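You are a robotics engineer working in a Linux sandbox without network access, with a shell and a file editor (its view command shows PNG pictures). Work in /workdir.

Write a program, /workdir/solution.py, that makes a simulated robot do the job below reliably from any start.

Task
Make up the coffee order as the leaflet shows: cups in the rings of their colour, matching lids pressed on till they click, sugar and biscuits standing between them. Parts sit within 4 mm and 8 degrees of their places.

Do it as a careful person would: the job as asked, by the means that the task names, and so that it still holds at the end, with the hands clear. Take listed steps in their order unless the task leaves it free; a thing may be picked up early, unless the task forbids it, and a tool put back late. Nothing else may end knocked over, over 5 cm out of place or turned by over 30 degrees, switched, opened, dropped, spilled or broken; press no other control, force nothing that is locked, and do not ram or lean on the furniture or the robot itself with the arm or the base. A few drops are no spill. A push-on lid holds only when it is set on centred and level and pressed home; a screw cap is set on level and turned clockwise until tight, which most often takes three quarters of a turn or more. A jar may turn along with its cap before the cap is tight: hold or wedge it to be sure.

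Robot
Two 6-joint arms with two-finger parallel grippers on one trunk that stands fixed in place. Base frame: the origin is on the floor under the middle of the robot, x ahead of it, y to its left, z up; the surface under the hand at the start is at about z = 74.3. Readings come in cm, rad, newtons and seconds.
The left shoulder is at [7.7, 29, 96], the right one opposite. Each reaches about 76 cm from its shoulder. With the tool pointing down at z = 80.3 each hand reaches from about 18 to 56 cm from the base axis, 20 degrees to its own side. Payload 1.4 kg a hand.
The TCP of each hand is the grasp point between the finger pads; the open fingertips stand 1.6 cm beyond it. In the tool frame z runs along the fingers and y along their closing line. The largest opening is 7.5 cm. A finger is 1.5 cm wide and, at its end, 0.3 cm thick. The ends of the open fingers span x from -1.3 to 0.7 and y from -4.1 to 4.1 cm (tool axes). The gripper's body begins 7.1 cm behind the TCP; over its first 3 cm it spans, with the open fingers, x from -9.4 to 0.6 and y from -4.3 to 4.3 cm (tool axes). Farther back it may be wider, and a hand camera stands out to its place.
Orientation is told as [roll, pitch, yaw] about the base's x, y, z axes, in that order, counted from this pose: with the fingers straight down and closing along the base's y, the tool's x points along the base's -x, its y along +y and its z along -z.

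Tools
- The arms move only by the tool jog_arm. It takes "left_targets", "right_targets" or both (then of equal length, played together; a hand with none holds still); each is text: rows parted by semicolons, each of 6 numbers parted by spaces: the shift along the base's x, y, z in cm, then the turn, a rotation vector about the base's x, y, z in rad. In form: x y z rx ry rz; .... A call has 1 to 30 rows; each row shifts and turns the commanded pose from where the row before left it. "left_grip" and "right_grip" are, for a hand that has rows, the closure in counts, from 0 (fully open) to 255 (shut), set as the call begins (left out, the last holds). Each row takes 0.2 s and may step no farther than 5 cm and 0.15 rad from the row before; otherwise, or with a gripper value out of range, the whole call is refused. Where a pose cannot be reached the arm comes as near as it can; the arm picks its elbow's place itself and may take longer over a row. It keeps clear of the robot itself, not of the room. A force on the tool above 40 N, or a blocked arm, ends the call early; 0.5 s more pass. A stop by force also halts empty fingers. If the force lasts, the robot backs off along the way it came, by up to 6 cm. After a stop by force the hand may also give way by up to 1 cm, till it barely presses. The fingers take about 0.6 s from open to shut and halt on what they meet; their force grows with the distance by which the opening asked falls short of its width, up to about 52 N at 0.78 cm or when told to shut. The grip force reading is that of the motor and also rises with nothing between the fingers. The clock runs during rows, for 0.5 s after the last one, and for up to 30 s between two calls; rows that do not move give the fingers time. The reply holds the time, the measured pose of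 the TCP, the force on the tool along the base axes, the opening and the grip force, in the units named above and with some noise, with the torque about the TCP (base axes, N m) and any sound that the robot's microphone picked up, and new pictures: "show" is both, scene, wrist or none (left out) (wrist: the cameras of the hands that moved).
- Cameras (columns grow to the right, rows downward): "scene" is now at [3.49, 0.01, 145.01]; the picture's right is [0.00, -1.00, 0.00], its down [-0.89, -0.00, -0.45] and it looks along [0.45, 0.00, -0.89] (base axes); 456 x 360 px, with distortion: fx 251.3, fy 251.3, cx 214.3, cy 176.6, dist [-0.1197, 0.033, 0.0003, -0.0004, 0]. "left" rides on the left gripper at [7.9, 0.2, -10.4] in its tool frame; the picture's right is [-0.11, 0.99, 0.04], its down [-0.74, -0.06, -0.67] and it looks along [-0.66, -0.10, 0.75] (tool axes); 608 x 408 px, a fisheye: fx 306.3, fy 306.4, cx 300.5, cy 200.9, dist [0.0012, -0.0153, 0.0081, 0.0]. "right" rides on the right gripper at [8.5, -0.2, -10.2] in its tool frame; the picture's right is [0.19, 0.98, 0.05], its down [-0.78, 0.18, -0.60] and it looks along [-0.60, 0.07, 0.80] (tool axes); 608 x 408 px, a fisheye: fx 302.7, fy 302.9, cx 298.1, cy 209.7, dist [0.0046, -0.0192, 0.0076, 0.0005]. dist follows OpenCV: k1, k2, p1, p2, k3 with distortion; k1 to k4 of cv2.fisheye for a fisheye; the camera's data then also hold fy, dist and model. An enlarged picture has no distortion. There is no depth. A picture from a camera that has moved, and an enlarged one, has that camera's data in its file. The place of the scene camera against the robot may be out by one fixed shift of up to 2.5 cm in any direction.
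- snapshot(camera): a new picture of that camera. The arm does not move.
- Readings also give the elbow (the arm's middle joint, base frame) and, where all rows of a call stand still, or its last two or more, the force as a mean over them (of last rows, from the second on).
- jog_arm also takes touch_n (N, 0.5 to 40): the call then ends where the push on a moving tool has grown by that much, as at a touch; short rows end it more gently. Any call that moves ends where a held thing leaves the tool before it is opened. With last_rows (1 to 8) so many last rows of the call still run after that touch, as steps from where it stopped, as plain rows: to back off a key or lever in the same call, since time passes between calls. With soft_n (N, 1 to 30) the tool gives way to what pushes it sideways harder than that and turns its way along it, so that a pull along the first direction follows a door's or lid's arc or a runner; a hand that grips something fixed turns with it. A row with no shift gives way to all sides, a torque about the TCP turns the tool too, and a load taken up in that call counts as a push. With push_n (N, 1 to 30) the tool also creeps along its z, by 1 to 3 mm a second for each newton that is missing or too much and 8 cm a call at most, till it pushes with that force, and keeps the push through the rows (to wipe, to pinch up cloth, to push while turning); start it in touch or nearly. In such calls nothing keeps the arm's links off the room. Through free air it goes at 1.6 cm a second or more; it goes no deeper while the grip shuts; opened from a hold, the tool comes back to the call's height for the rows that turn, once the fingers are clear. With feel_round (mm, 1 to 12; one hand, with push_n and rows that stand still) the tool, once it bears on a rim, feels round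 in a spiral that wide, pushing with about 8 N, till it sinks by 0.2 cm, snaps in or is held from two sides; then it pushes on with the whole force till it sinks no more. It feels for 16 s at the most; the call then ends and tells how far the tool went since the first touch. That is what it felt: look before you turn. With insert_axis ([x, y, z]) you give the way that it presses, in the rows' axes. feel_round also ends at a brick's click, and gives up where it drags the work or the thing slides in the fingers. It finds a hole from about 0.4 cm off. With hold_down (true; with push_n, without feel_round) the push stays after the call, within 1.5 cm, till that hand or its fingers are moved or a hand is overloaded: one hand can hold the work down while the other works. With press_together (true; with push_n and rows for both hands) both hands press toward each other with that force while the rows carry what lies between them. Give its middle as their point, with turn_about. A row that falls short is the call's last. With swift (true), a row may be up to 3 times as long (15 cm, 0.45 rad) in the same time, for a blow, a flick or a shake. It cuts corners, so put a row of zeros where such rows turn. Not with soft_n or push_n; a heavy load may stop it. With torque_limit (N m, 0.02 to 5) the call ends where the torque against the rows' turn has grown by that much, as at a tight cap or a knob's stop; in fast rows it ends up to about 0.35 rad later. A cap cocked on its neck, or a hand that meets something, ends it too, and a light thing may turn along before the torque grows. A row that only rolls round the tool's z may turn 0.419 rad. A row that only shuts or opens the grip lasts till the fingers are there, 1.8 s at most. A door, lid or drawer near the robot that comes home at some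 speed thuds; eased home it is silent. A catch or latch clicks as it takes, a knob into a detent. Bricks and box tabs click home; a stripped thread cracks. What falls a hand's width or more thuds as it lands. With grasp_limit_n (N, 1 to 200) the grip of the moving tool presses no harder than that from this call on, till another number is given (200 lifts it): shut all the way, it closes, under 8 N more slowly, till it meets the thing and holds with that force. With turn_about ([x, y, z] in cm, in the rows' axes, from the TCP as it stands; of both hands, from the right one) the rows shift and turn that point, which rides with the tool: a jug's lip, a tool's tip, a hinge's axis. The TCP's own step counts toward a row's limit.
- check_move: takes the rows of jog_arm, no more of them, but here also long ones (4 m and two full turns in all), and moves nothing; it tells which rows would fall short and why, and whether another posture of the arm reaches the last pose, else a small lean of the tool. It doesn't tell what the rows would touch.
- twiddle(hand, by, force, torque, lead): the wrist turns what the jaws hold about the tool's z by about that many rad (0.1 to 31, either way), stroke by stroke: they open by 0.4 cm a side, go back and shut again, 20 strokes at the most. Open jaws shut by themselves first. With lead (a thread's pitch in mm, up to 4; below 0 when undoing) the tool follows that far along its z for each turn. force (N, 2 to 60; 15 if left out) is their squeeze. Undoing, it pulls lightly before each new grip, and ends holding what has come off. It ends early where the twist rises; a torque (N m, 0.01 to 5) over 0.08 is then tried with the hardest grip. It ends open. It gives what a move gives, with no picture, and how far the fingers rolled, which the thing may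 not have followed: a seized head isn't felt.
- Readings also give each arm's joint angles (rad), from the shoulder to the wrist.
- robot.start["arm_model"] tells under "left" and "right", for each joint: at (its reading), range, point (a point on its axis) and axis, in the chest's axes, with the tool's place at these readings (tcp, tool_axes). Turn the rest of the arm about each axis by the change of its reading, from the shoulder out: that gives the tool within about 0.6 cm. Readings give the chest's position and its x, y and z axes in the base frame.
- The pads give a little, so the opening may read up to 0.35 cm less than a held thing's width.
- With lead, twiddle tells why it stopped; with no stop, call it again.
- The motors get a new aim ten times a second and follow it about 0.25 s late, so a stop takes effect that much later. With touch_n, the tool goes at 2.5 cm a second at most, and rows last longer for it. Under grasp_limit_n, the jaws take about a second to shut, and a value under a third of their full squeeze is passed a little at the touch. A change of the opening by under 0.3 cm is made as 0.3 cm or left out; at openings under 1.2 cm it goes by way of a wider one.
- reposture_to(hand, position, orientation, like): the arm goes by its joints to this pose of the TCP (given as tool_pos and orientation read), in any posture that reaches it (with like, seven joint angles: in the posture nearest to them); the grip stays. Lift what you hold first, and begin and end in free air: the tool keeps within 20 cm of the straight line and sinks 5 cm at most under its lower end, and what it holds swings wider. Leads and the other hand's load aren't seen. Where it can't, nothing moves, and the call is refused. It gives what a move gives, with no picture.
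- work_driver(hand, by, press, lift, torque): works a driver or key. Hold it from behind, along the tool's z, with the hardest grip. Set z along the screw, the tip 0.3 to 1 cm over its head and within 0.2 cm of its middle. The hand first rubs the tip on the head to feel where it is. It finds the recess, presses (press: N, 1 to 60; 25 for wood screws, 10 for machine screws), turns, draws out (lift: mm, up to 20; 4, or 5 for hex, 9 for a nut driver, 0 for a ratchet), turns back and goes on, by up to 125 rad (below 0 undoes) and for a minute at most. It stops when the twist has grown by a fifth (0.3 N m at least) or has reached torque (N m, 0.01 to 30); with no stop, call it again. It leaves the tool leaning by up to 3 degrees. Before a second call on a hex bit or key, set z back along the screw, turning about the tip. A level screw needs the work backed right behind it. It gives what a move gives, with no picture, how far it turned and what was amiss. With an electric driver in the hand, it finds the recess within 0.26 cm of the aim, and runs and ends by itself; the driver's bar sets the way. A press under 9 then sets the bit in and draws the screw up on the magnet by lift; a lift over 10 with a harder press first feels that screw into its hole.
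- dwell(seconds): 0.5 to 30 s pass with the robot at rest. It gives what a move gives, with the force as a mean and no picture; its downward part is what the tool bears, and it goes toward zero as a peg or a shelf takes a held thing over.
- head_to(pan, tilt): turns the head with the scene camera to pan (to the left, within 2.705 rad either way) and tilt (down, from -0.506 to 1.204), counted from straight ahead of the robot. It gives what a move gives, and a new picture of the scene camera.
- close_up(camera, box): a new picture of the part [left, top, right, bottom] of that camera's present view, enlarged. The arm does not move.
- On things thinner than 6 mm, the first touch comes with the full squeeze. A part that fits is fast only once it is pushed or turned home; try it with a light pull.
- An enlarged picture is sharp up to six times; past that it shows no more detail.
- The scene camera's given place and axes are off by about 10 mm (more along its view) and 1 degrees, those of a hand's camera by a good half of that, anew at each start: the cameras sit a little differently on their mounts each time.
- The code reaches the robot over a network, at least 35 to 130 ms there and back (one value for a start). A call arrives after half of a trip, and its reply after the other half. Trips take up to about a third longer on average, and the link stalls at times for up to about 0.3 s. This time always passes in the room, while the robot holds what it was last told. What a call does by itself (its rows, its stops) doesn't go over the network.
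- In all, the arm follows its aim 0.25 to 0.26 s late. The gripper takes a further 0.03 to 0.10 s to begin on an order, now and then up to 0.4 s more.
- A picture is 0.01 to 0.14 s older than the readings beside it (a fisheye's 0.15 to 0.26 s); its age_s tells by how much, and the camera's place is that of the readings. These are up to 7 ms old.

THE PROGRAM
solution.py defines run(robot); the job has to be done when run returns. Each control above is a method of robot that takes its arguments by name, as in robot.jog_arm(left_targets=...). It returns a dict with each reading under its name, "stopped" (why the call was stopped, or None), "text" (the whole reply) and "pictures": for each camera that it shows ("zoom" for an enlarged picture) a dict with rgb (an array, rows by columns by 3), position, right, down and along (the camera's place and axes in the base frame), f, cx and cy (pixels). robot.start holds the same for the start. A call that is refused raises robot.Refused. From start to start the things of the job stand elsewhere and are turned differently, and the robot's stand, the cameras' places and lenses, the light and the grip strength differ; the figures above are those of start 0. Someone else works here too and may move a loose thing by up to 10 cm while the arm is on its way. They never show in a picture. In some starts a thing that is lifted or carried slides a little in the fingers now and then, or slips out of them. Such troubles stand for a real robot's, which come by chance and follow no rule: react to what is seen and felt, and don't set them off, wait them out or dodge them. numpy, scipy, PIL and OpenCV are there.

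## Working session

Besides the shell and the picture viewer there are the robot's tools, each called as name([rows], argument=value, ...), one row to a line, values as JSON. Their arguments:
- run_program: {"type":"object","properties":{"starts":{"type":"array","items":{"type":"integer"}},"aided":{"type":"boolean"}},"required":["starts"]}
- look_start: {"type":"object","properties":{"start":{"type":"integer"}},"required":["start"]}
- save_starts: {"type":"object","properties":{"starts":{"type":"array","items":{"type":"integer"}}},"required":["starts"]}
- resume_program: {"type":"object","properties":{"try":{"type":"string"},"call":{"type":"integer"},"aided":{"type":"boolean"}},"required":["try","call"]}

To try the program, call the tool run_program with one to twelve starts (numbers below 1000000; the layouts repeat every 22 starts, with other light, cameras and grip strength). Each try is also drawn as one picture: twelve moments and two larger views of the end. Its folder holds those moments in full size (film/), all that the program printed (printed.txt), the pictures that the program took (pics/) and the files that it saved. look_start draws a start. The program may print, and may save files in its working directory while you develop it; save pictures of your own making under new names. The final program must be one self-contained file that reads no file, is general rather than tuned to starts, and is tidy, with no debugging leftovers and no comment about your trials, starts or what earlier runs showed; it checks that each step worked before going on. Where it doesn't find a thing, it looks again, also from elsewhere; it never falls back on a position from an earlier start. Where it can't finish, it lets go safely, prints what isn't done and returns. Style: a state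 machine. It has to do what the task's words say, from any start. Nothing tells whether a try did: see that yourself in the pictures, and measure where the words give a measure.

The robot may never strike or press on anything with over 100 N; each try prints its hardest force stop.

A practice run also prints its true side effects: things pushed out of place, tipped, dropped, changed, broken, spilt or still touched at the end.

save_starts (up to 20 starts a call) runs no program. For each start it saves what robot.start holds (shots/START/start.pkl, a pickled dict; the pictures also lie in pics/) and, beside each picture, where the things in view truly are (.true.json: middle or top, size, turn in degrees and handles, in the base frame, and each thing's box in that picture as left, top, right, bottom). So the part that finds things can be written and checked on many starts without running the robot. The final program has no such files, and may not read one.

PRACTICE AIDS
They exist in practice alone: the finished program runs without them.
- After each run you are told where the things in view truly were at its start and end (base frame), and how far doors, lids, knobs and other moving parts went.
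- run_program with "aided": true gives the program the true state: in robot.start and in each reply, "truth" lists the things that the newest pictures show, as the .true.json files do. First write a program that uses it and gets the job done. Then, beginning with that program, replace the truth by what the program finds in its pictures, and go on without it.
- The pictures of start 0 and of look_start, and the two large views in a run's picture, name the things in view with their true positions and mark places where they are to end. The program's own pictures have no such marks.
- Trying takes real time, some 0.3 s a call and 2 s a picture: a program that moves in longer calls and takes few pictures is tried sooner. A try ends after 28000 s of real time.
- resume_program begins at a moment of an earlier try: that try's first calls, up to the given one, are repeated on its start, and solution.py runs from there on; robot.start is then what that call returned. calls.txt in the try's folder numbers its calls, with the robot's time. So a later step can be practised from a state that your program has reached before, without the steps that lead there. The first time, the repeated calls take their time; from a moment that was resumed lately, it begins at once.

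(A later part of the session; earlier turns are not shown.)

run_program(starts=[528,529,530,531,532,533,534,535,536,537,538,539])

```text
start 528: the program ran to its end; ended at 965 s after 701 calls; force stops 0; side effects: none; picture: runs/036_start528/film.png
truly, at the start (base frame, cm): cup carrier middle [36.4, -2.5, 75.8], turned -16.0 degrees; black piccolo cup middle [26.2, 21.5, 77.4], turned -111.0 degrees; black piccolo cup middle [38.2, 18.6, 77.4], turned -131.0 degrees; white piccolo cup middle [30.1, -21.4, 77.4], turned -76.0 degrees; white piccolo cup middle [40.7, -23.2, 77.4], turned -111.0 degrees; wrapped biscuit middle [55.5, 23.0, 78.6], turned 103.0 degrees; sugar stick middle [54.1, 29.0, 78.7]; wrapped biscuit middle [54.0, -27.8, 78.6], turned 73.0 degrees; sugar stick middle [53.1, -33.9, 78.7]; black piccolo lid middle [34.5, 34.2, 75.1], turned -78.0 degrees; black piccolo lid middle [45.3, 30.6, 75.1], turned -50.0 degrees; white piccolo lid middle [25.1, -34.5, 75.1], turned -20.0 degrees; white piccolo lid middle [36.5, -37.2, 75.1], turned 7.0 degrees; sugar caddy middle [54.8, 25.8, 75.6], turned -77.0 degrees; sugar caddy middle [53.6, -30.7, 75.6], turned -99.0 degrees; leaflet middle [67.3, -2.8, 87.7], turned -99.0 degrees
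truly, at the end (base frame, cm): cup carrier middle [36.5, -2.6, 75.8], turned -16.0 degrees; black piccolo cup middle [27.7, -5.1, 77.9], turned -119.0 degrees; black piccolo cup middle [30.1, 4.0, 77.9], turned -170.0 degrees; white piccolo cup middle [45.5, -0.2, 77.9], turned -75.0 degrees; white piccolo cup middle [42.8, -9.3, 77.9], turned -87.0 degrees; wrapped biscuit middle [34.9, -8.6, 78.4], turned -16.0 degrees; sugar stick middle [35.9, -4.7, 78.5]; wrapped biscuit middle [38.1, 3.6, 78.4], turned 166.0 degrees; sugar stick middle [37.2, -0.4, 78.5]; black piccolo lid middle [27.7, -5.1, 81.3], turned -149.0 degrees; black piccolo lid middle [30.1, 4.0, 81.3], turned -104.0 degrees; white piccolo lid middle [45.5, -0.2, 81.3], turned -132.0 degrees; white piccolo lid middle [42.8, -9.3, 81.3], turned 51.0 degrees; sugar caddy middle [53.4, -30.6, 75.6], turned -99.0 degrees
The order is made up.

start 529: the program ran to its end; ended at 1037 s after 765 calls; force stops 0; side effects: none; picture: runs/036_start529/film.png
truly, at the start (base frame, cm): cup carrier middle [46.8, 9.0, 74.6], turned -96.0 degrees; black piccolo cup middle [32.0, 23.4, 76.1], turned -79.0 degrees; black piccolo cup middle [46.7, 28.8, 76.1], turned -94.0 degrees; white piccolo cup middle [32.3, -15.5, 76.1], turned -87.0 degrees; white piccolo cup middle [39.5, -18.3, 76.1], turned -111.0 degrees; wrapped biscuit middle [60.5, 31.5, 77.1], turned 132.0 degrees; sugar stick middle [56.6, 35.7, 77.2]; wrapped biscuit middle [61.7, -10.7, 77.1], turned 96.0 degrees; sugar stick middle [62.3, -16.3, 77.2]; black piccolo lid middle [32.7, 36.3, 73.9], turned -48.0 degrees; black piccolo lid middle [46.5, 38.6, 73.9], turned -71.0 degrees; white piccolo lid middle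 [40.4, -27.8, 73.9], turned -25.0 degrees; white piccolo lid middle [50.1, -28.4, 73.9], turned 67.0 degrees; sugar caddy middle [62.0, -13.3, 74.4], turned -84.0 degrees
truly, at the end (base frame, cm): cup carrier middle [47.1, 9.2, 74.6], turned -96.0 degrees; black piccolo cup middle [43.5, 16.9, 76.4], turned -67.0 degrees; black piccolo cup middle [52.1, 16.1, 76.4], turned -109.0 degrees; white piccolo cup middle [50.8, 1.5, 76.4], turned -58.0 degrees; white piccolo cup middle [42.0, 2.2, 76.5], turned -86.0 degrees; wrapped biscuit middle [53.0, 8.5, 76.9], turned 84.0 degrees; sugar stick middle [49.2, 9.0, 77.0]; wrapped biscuit middle [41.2, 9.8, 76.9], turned 84.0 degrees; sugar stick middle [45.1, 9.4, 77.1]; black piccolo lid middle [52.1, 16.1, 79.7], turned -91.0 degrees; black piccolo lid middle [43.5, 16.9, 79.7], turned -105.0 degrees; white piccolo lid middle [42.0, 2.2, 79.7], turned 8.0 degrees; white piccolo lid middle [50.8, 1.5, 79.7], turned 99.0 degrees
The order is made up.

start 530: the program ran to its end; ended at 1138 s after 769 calls; force stops 0; side effects: none; picture: runs/036_start530/film.png
truly, at the start (base frame, cm): cup carrier middle [41.7, 6.3, 74.6], turned 90.0 degrees; black piccolo cup middle [30.7, 27.8, 76.1], turned 67.0 degrees; black piccolo cup middle [45.8, 25.5, 76.1], turned -69.0 degrees; white piccolo cup middle [40.6, -13.7, 76.1], turned -80.0 degrees; white piccolo cup middle [49.0, -13.6, 76.1], turned -92.0 degrees; wrapped biscuit middle [58.5, 28.5, 77.1], turned 115.0 degrees; sugar stick middle [56.2, 33.6, 77.2]; wrapped biscuit middle [63.5, -13.1, 77.1], turned 88.0 degrees; sugar stick middle [63.3, -18.7, 77.2]; black piccolo lid middle [33.1, 39.9, 74.0], turned -65.0 degrees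; black piccolo lid middle [51.1, 45.0, 74.0], turned -62.0 degrees; white piccolo lid middle [40.9, -24.9, 74.0], turned -52.0 degrees; white piccolo lid middle [55.6, -27.4, 74.0], turned 100.0 degrees; sugar caddy middle [57.4, 30.9, 74.4], turned -65.0 degrees; sugar caddy middle [63.4, -15.7, 74.4], turned -92.0 degrees
truly, at the end (base frame, cm): cup carrier middle [42.2, 6.6, 74.6], turned 90.0 degrees; black piccolo cup middle [46.4, -0.5, 76.5], turned 63.0 degrees; black piccolo cup middle [37.9, -0.5, 76.5], turned -102.0 degrees; white piccolo cup middle [38.0, 14.0, 76.5], turned -62.0 degrees; white piccolo cup middle [46.6, 13.9, 76.5], turned -74.0 degrees; wrapped biscuit middle [36.4, 6.5, 76.9], turned 91.0 degrees; sugar stick middle [44.2, 6.6, 77.0]; wrapped biscuit middle [47.9, 6.7, 76.9], turned 92.0 degrees; sugar stick middle [40.2, 6.7, 77.1]; black piccolo lid middle [46.4, -0.5, 79.6], turned -133.0 degrees; black piccolo lid middle [37.9, -0.5, 79.6], turned -135.0 degrees; white piccolo lid middle [38.0, 14.0, 79.6], turned -8.0 degrees; white piccolo lid middle [46.6, 13.9, 79.6], turned 96.0 degrees
The order is made up.

start 531: the program ran to its end; ended at 1026 s after 726 calls; force stops 0; side effects: none; picture: runs/036_start531/film.png
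truly, at the start (base frame, cm): cup carrier middle [42.6, 0.1, 75.3], turned -175.0 degrees; black piccolo cup middle [36.1, 23.3, 76.8], turned -85.0 degrees; black piccolo cup middle [59.6, 15.6, 76.8], turned -60.0 degrees; white piccolo cup middle [31.6, -16.5, 76.8], turned -106.0 degrees; white piccolo cup middle [43.8, -19.2, 76.8], turned -37.0 degrees; wrapped biscuit middle [64.9, 26.1, 77.9], turned 86.0 degrees; sugar stick middle [65.1, 31.8, 78.0]; wrapped biscuit middle [66.2, -17.5, 77.9], turned 66.0 degrees; sugar stick middle [63.8, -22.7, 78.0]; black piccolo lid middle [41.4, 37.2, 74.6], turned 138.0 degrees; black piccolo lid middle [50.1, 27.3, 74.6], turned -92.0 degrees; white piccolo lid middle [39.4, -34.4, 74.6], turned -22.0 degrees; white piccolo lid middle [56.0, -32.3, 74.6], turned 60.0 degrees
truly, at the end (base frame, cm): cup carrier middle [43.1, 0.1, 75.3], turned -176.0 degrees; black piccolo cup middle [50.3, 4.8, 77.2], turned -101.0 degrees; black piccolo cup middle [50.9, -3.9, 77.2], turned -79.0 degrees; white piccolo cup middle [35.3, 4.0, 77.2], turned -94.0 degrees; white piccolo cup middle [36.0, -4.8, 77.2], turned -9.0 degrees; wrapped biscuit middle [42.7, 6.0, 77.7], turned 2.0 degrees; sugar stick middle [43.1, -1.9, 77.8]; wrapped biscuit middle [43.4, -5.8, 77.7], turned -176.0 degrees; sugar stick middle [42.9, 2.1, 77.8]; black piccolo lid middle [50.9, -3.9, 80.5], turned 96.0 degrees; black piccolo lid middle [50.3, 4.8, 80.5], turned -120.0 degrees; white piccolo lid middle [35.3, 4.0, 80.5], turned 35.0 degrees; white piccolo lid middle [36.0, -4.8, 80.5], turned 102.0 degrees
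The order is made up.

start 532: the program ran to its end; ended at 1442 s after 785 calls; force stops 0; side effects: none; picture: runs/036_start532/film.png
truly, at the start (base frame, cm): cup carrier middle [33.3, 2.5, 75.9], turned -115.0 degrees; black piccolo cup middle [31.3, 21.9, 77.5], turned -101.0 degrees; black piccolo cup middle [39.0, 22.6, 77.5], turned -105.0 degrees; white piccolo cup middle [24.7, -18.9, 77.5], turned 180.0 degrees; white piccolo cup middle [49.6, -16.5, 77.5], turned -111.0 degrees; wrapped biscuit middle [52.6, 22.5, 78.6], turned 108.0 degrees; sugar stick middle [50.6, 28.1, 78.7]; wrapped biscuit middle [52.8, -26.4, 78.6], turned 111.0 degrees; sugar stick middle [54.8, -31.9, 78.7]; black piccolo lid middle [31.3, 34.6, 75.2], turned -51.0 degrees; black piccolo lid middle [42.8, 34.0, 75.2], turned -155.0 degrees; white piccolo lid middle [23.8, -35.2, 75.2], turned 24.0 degrees; white piccolo lid middle [38.3, -27.7, 75.2], turned -6.0 degrees; sugar caddy middle [51.7, 25.1, 75.7], turned -70.0 degrees; sugar caddy middle [53.8, -29.0, 75.7], turned -69.0 degrees; leaflet middle [66.1, -1.1, 86.8], turned -88.0 degrees
truly, at the end (base frame, cm): cup carrier middle [33.7, 2.4, 75.9], turned -116.0 degrees; black piccolo cup middle [33.0, 11.3, 77.9], turned -97.0 degrees; black piccolo cup middle [41.2, 7.4, 77.9], turned -123.0 degrees; white piccolo cup middle [26.2, -2.7, 77.9], turned -152.0 degrees; white piccolo cup middle [34.6, -6.6, 77.9], turned -93.0 degrees; wrapped biscuit middle [39.2, -0.4, 78.4], turned 63.0 degrees; sugar stick middle [35.6, 1.4, 78.5]; wrapped biscuit middle [28.2, 5.2, 78.4], turned 64.0 degrees; sugar stick middle [31.8, 3.3, 78.5]; black piccolo lid middle [33.0, 11.3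, 81.3], turned -120.0 degrees; black piccolo lid middle [41.2, 7.4, 81.3], turned 168.0 degrees; white piccolo lid middle [17.1, -38.9, 75.2], turned 25.0 degrees; white piccolo lid middle [34.6, -6.6, 81.3], turned 30.0 degrees
Not done: white lid

start 533: the program ran to its end; ended at 979 s after 680 calls; force stops 0; side effects: none; picture: runs/036_start533/film.png
truly, at the start (base frame, cm): cup carrier middle [46.0, 8.2, 75.1], turned 92.0 degrees; black piccolo cup middle [28.5, 25.2, 76.6], turned -66.0 degrees; black piccolo cup middle [36.9, 26.6, 76.6], turned -77.0 degrees; white piccolo cup middle [40.6, -18.8, 76.6], turned -69.0 degrees; white piccolo cup middle [50.0, -12.4, 76.6], turned -80.0 degrees; wrapped biscuit middle [61.6, 31.4, 77.7], turned 80.0 degrees; sugar stick middle [62.6, 37.1, 77.8]; wrapped biscuit middle [59.8, -23.6, 77.7], turned 107.0 degrees; sugar stick middle [61.4, -29.1, 77.8]; black piccolo lid middle [31.6, 39.0, 74.4], turned -94.0 degrees; black piccolo lid middle [48.5, 27.6, 74.4], turned -22.0 degrees; white piccolo lid middle [35.7, -28.1, 74.4], turned 22.0 degrees; white piccolo lid middle [51.4, -27.0, 74.4], turned 50.0 degrees; sugar caddy middle [60.5, -26.2, 74.9], turned -73.0 degrees; sugar caddy middle [62.1, 34.1, 74.9], turned -100.0 degrees
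truly, at the end (base frame, cm): cup carrier middle [46.8, 8.1, 75.1], turned 91.0 degrees; black piccolo cup middle [51.5, 0.7, 77.0], turned -40.0 degrees; black piccolo cup middle [42.7, 0.5, 77.0], turned -117.0 degrees; white piccolo cup middle [42.5, 15.4, 77.0], turned -37.0 degrees; white piccolo cup middle [51.2, 15.6, 77.0], turned -56.0 degrees; wrapped biscuit middle [52.7, 8.1, 77.5], turned 92.0 degrees; sugar stick middle [48.8, 8.1, 77.6]; wrapped biscuit middle [41.0, 8.1, 77.5], turned 91.0 degrees; sugar stick middle [44.8, 8.1, 77.6]; black piccolo lid middle [51.5, 0.7, 80.2], turned -159.0 degrees; black piccolo lid middle [42.7, 0.5, 80.2], turned -59.0 degrees; white piccolo lid middle [51.2, 15.6, 80.2], turned 70.0 degrees; white piccolo lid middle [42.5, 15.4, 80.2], turned 104.0 degrees
The order is made up.

start 534: the program ran to its end; ended at 1073 s after 717 calls; force stops 0; side effects: none; picture: runs/036_start534/film.png
truly, at the start (base frame, cm): cup carrier middle [49.8, -3.7, 74.7], turned -97.0 degrees; black piccolo cup middle [42.2, 21.2, 76.2], turned -87.0 degrees; black piccolo cup middle [52.1, 15.0, 76.2], turned -85.0 degrees; white piccolo cup middle [29.6, -19.4, 76.2], turned -100.0 degrees; white piccolo cup middle [46.8, -23.7, 76.2], turned 148.0 degrees; wrapped biscuit middle [62.6, 19.8, 77.3], turned 110.0 degrees; sugar stick middle [61.1, 25.3, 77.4]; wrapped biscuit middle [55.3, -30.6, 77.3], turned 98.0 degrees; sugar stick middle [56.1, -36.2, 77.4]; black piccolo lid middle [34.2, 27.5, 74.1], turned -53.0 degrees; black piccolo lid middle [53.1, 26.7, 74.1], turned -155.0 degrees; white piccolo lid middle [32.8, -30.2, 74.1], turned -38.0 degrees; white piccolo lid middle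 [45.0, -37.1, 74.1], turned 50.0 degrees; sugar caddy middle [55.7, -33.3, 74.5], turned -82.0 degrees
truly, at the end (base frame, cm): cup carrier middle [50.1, -3.8, 74.7], turned -97.0 degrees; black piccolo cup middle [55.3, 3.1, 76.6], turned -97.0 degrees; black piccolo cup middle [46.7, 4.1, 76.6], turned -102.0 degrees; white piccolo cup middle [44.9, -10.5, 76.6], turned -116.0 degrees; white piccolo cup middle [53.7, -11.6, 76.6], turned 159.0 degrees; wrapped biscuit middle [44.3, -3.1, 77.1], turned 83.0 degrees; sugar stick middle [52.1, -4.1, 77.2]; wrapped biscuit middle [55.9, -4.5, 77.1], turned 84.0 degrees; sugar stick middle [48.2, -3.5, 77.2]; black piccolo lid middle [46.7, 4.1, 79.8], turned -87.0 degrees; black piccolo lid middle [55.3, 3.1, 79.8], turned 172.0 degrees; white piccolo lid middle [44.9, -10.5, 79.8], turned -16.0 degrees; white piccolo lid middle [53.7, -11.6, 79.8], turned 82.0 degrees
The order is made up.

start 535: the program ran to its end; ended at 1061 s after 858 calls; force stops 0; side effects: none; picture: runs/036_start535/film.png
truly, at the start (base frame, cm): cup carrier middle [33.3, 4.8, 75.2], turned -177.0 degrees; black piccolo cup middle [21.8, 23.5, 76.8], turned -96.0 degrees; black piccolo cup middle [36.4, 20.4, 76.8], turned -83.0 degrees; white piccolo cup middle [29.4, -17.5, 76.8], turned -80.0 degrees; white piccolo cup middle [37.9, -16.8, 76.8], turned -120.0 degrees; wrapped biscuit middle [52.6, 25.4, 77.9], turned 76.0 degrees; sugar stick middle [54.1, 31.2, 78.0]; wrapped biscuit middle [47.4, -26.0, 77.9], turned 75.0 degrees; sugar stick middle [45.9, -31.8, 78.0]; black piccolo lid middle [31.6, 36.1, 74.5], turned -142.0 degrees; black piccolo lid middle [44.2, 33.3, 74.5], turned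 -65.0 degrees; white piccolo lid middle [25.9, -31.3, 74.5], turned -13.0 degrees; white piccolo lid middle [34.9, -34.8, 74.5], turned 41.0 degrees; sugar caddy middle [53.3, 28.1, 75.0], turned -104.0 degrees; sugar caddy middle [46.7, -28.7, 75.0], turned -105.0 degrees; leaflet middle [66.2, 0.4, 87.9], turned -100.0 degrees
truly, at the end (base frame, cm): cup carrier middle [33.6, 4.8, 75.1], turned -178.0 degrees; black piccolo cup middle [41.4, 0.5, 77.2], turned -113.0 degrees; black piccolo cup middle [41.3, 9.6, 77.1], turned -92.0 degrees; white piccolo cup middle [25.8, 9.1, 77.1], turned 0.0 degrees; white piccolo cup middle [26.2, 0.0, 77.1], turned -66.0 degrees; wrapped biscuit middle [33.9, -1.5, 77.7], turned 2.0 degrees; sugar stick middle [33.7, 2.7, 77.8]; wrapped biscuit middle [33.5, 11.1, 77.7], turned -178.0 degrees; sugar stick middle [33.6, 6.9, 77.8]; black piccolo lid middle [41.4, 0.5, 80.6], turned 131.0 degrees; black piccolo lid middle [41.3, 9.6, 80.6], turned -99.0 degrees; white piccolo lid middle [25.8, 9.1, 80.6], turned 109.0 degrees; white piccolo lid middle [26.2, 0.0, 80.6], turned 96.0 degrees; sugar caddy middle [46.7, -28.7, 75.0], turned -105.0 degrees
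The order is made up.

start 536: the program ran to its end; ended at 1007 s after 687 calls; force stops 0; side effects: none; picture: runs/036_start536/film.png
truly, at the start (base frame, cm): cup carrier middle [39.1, 3.1, 74.7], turned -96.0 degrees; black piccolo cup middle [30.8, 25.0, 76.4], turned 127.0 degrees; black piccolo cup middle [44.4, 24.6, 76.4], turned -85.0 degrees; white piccolo cup middle [32.4, -16.3, 76.4], turned -65.0 degrees; white piccolo cup middle [41.7, -16.9, 76.4], turned -10.0 degrees; wrapped biscuit middle [56.0, 30.5, 77.6], turned -94.0 degrees; sugar stick middle [55.8, 36.9, 77.7]; wrapped biscuit middle [53.6, -19.0, 77.6], turned 88.0 degrees; sugar stick middle [54.1, -25.4, 77.7]; black piccolo lid middle [31.1, 38.7, 73.9], turned -22.0 degrees; black piccolo lid middle [45.4, 35.1, 73.9], turned -58.0 degrees; white piccolo lid middle [27.4, -29.8, 73.9], turned 31.0 degrees; white piccolo lid middle [44.1, -33.7, 73.9], turned 52.0 degrees; sugar caddy middle [53.8, -22.0, 74.4], turned -86.0 degrees; sugar caddy middle [55.9, 33.5, 74.4], turned -88.0 degrees
truly, at the end (base frame, cm): cup carrier middle [39.3, 3.1, 74.6], turned -96.0 degrees; black piccolo cup middle [35.4, 11.8, 76.8], turned 126.0 degrees; black piccolo cup middle [45.3, 11.1, 76.8], turned -96.0 degrees; white piccolo cup middle [43.5, -5.8, 76.8], turned -56.0 degrees; white piccolo cup middle [33.5, -4.8, 76.8], turned 11.0 degrees; wrapped biscuit middle [45.9, 2.4, 77.3], turned -96.0 degrees; sugar stick middle [41.6, 2.8, 77.5]; wrapped biscuit middle [32.8, 3.8, 77.3], turned 84.0 degrees; sugar stick middle [37.1, 3.4, 77.5]; black piccolo lid middle [35.4, 11.8, 80.5], turned -95.0 degrees; black piccolo lid middle [45.3, 11.1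, 80.5], turned -84.0 degrees; white piccolo lid middle [33.5, -4.8, 80.5], turned 115.0 degrees; white piccolo lid middle [43.5, -5.8, 80.5], turned 89.0 degrees
The order is made up.

start 537: the program ran to its end; ended at 1022 s after 686 calls; force stops 0; side effects: none; picture: runs/036_start537/film.png
truly, at the start (base frame, cm): cup carrier middle [37.1, 0.4, 74.9], turned 176.0 degrees; black piccolo cup middle [31.0, 26.3, 76.5], turned -24.0 degrees; black piccolo cup middle [43.2, 24.8, 76.5], turned -90.0 degrees; white piccolo cup middle [27.3, -18.0, 76.5], turned -87.0 degrees; white piccolo cup middle [44.4, -17.3, 76.5], turned -14.0 degrees; wrapped biscuit middle [53.6, 20.3, 77.6], turned -87.0 degrees; sugar stick middle [54.2, 26.2, 77.7]; wrapped biscuit middle [52.9, -20.9, 77.6], turned 117.0 degrees; sugar stick middle [55.6, -26.2, 77.7]; black piccolo lid middle [31.4, 34.6, 74.2], turned -48.0 degrees; black piccolo lid middle [52.0, 38.5, 74.2], turned -4.0 degrees; white piccolo lid middle [26.6, -26.9, 74.2], turned -9.0 degrees; white piccolo lid middle [36.1, -28.1, 74.2], turned 113.0 degrees; sugar caddy middle [54.2, -23.4, 74.7], turned -63.0 degrees; leaflet middle [70.2, 5.8, 85.9], turned -93.0 degrees
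truly, at the end (base frame, cm): cup carrier middle [37.3, 0.5, 74.9], turned 175.0 degrees; black piccolo cup middle [45.3, 4.5, 76.9], turned -34.0 degrees; black piccolo cup middle [44.8, -4.8, 76.9], turned -127.0 degrees; white piccolo cup middle [29.3, -3.3, 76.9], turned -74.0 degrees; white piccolo cup middle [30.0, 5.8, 76.9], turned 21.0 degrees; wrapped biscuit middle [36.8, -5.7, 77.4], turned 175.0 degrees; sugar stick middle [37.6, 2.6, 77.5]; wrapped biscuit middle [37.9, 6.7, 77.4], turned 177.0 degrees; sugar stick middle [37.2, -1.5, 77.5]; black piccolo lid middle [45.3, 4.5, 80.2], turned -124.0 degrees; black piccolo lid middle [44.8, -4.8, 80.2], turned -53.0 degrees; white piccolo lid middle [29.3, -3.3, 80.2], turned -18.0 degrees; white piccolo lid middle [30.0, 5.8, 80.2], turned 170.0 degrees
The order is made up.

start 538: the program ran to its end; ended at 1043 s after 736 calls; force stops 0; side effects: none; picture: runs/036_start538/film.png
truly, at the start (base frame, cm): cup carrier middle [31.6, -0.2, 75.8], turned 84.0 degrees; black piccolo cup middle [29.9, 20.0, 77.4], turned -87.0 degrees; black piccolo cup middle [42.5, 20.1, 77.4], turned -86.0 degrees; white piccolo cup middle [26.1, -19.9, 77.4], turned -119.0 degrees; white piccolo cup middle [35.7, -24.5, 77.4], turned -97.0 degrees; wrapped biscuit middle [50.3, 24.1, 78.4], turned 72.0 degrees; sugar stick middle [52.1, 29.5, 78.5]; wrapped biscuit middle [51.1, -28.5, 78.4], turned 72.0 degrees; sugar stick middle [49.2, -33.9, 78.5]; black piccolo lid middle [30.1, 31.2, 75.2], turned 25.0 degrees; black piccolo lid middle [43.0, 35.5, 75.2], turned -24.0 degrees; white piccolo lid middle [24.2, -31.6, 75.2], turned -26.0 degrees; white piccolo lid middle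 [35.5, -35.9, 75.2], turned 29.0 degrees; sugar caddy middle [51.2, 26.6, 75.6], turned -108.0 degrees; sugar caddy middle [50.3, -31.0, 75.6], turned -108.0 degrees; leaflet middle [66.1, 0.1, 88.1], turned -102.0 degrees
truly, at the end (base frame, cm): cup carrier middle [31.8, -0.3, 75.8], turned 84.0 degrees; black piccolo cup middle [26.6, -7.3, 77.7], turned -81.0 degrees; black piccolo cup middle [35.3, -8.1, 77.7], turned -123.0 degrees; white piccolo cup middle [28.3, 7.8, 77.7], turned -111.0 degrees; white piccolo cup middle [36.9, 6.6, 77.7], turned -58.0 degrees; wrapped biscuit middle [37.6, -0.9, 78.2], turned 84.0 degrees; sugar stick middle [33.8, -0.5, 78.3]; wrapped biscuit middle [25.9, 0.4, 78.2], turned 83.0 degrees; sugar stick middle [29.9, 0.1, 78.3]; black piccolo lid middle [35.3, -8.1, 81.0], turned -63.0 degrees; black piccolo lid middle [26.6, -7.3, 81.0], turned -99.0 degrees; white piccolo lid middle [36.9, 6.6, 81.0], turned 93.0 degrees; white piccolo lid middle [28.3, 7.8, 81.0], turned 97.0 degrees; sugar caddy middle [50.0, -31.0, 75.6], turned -110.0 degrees
The order is made up.

start 539: the program ran to its end; ended at 993 s after 746 calls; force stops 0; side effects: none; picture: runs/036_start539/film.png
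truly, at the start (base frame, cm): cup carrier middle [38.0, 0.5, 76.4], turned 161.0 degrees; black piccolo cup middle [31.2, 22.8, 78.0], turned -65.0 degrees; black piccolo cup middle [47.1, 20.7, 78.0], turned -79.0 degrees; white piccolo cup middle [33.6, -18.9, 78.0], turned -85.0 degrees; white piccolo cup middle [43.5, -21.1, 78.0], turned -89.0 degrees; wrapped biscuit middle [57.3, 24.0, 79.1], turned 76.0 degrees; sugar stick middle [58.7, 29.8, 79.2]; wrapped biscuit middle [57.6, -24.1, 79.1], turned 88.0 degrees; sugar stick middle [57.4, -30.1, 79.2]; black piccolo lid middle [37.4, 33.9, 75.7], turned -115.0 degrees; black piccolo lid middle [47.7, 33.9, 75.7], turned -47.0 degrees; white piccolo lid middle [37.3, -33.3, 75.7], turned 22.0 degrees; white piccolo lid middle [49.0, -31.3, 75.7], turned 59.0 degrees; sugar caddy middle [58.0, 26.7, 76.2], turned -104.0 degrees; sugar caddy middle [57.5, -26.9, 76.2], turned -92.0 degrees
truly, at the end (base frame, cm): cup carrier middle [38.2, 0.5, 76.4], turned 160.0 degrees; black piccolo cup middle [44.2, -6.6, 78.4], turned -70.0 degrees; black piccolo cup middle [47.2, 2.2, 78.4], turned -98.0 degrees; white piccolo cup middle [29.5, -1.1, 78.4], turned -50.0 degrees; white piccolo cup middle [32.6, 7.6, 78.4], turned -52.0 degrees; wrapped biscuit middle [36.3, -5.4, 78.9], turned -20.0 degrees; sugar stick middle [39.1, 2.5, 79.0]; wrapped biscuit middle [40.2, 6.3, 78.9], turned 161.0 degrees; sugar stick middle [37.5, -1.5, 79.0]; black piccolo lid middle [44.2, -6.6, 81.8], turned -168.0 degrees; black piccolo lid middle [47.2, 2.2, 81.8], turned -81.0 degrees; white piccolo lid middle [32.6, 7.6, 81.8], turned 80.0 degrees; white piccolo lid middle [29.5, -1.1, 81.8], turned 115.0 degrees
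The order is made up.
```

```bash
cd /workdir && md5sum solution.py dev/final_candidate.py && ls runs | tail -14 && ls runs/036_start532 && cat runs/036_start532/printed.txt && wc -l runs/036_start532/calls.txt && ls runs/036_start532/pics | wc -l && for d in runs/036_*; do echo $d $(grep -ci "left the tool\|leaves the tool\|slip" $d/calls.txt) $(cat $d/printed.txt | tr '\n' ' '); done
```

```text
e25b306ea37016fadbdf410c21e037af  solution.py
e25b306ea37016fadbdf410c21e037af  dev/final_candidate.py
035_start457
035_start460
036_start528
036_start529
036_start530
036_start531
036_start532
036_start533
036_start534
036_start535
036_start536
036_start537
036_start538
036_start539
calls.txt
film
film.png
pics
printed.txt
solution.py
Not done: white lid
785 runs/036_start532/calls.txt
658
runs/036_start528 0 The order is made up.
runs/036_start529 0 The order is made up.
runs/036_start530 0 The order is made up.
runs/036_start531 0 The order is made up.
runs/036_start532 0 Not done: white lid
runs/036_start533 0 The order is made up.
runs/036_start534 0 The order is made up.
runs/036_start535 0 The order is made up.
runs/036_start536 0 The order is made up.
runs/036_start537 0 The order is made up.
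runs/036_start538 0 The order is made up.
runs/036_start539 0 The order is made up.
```

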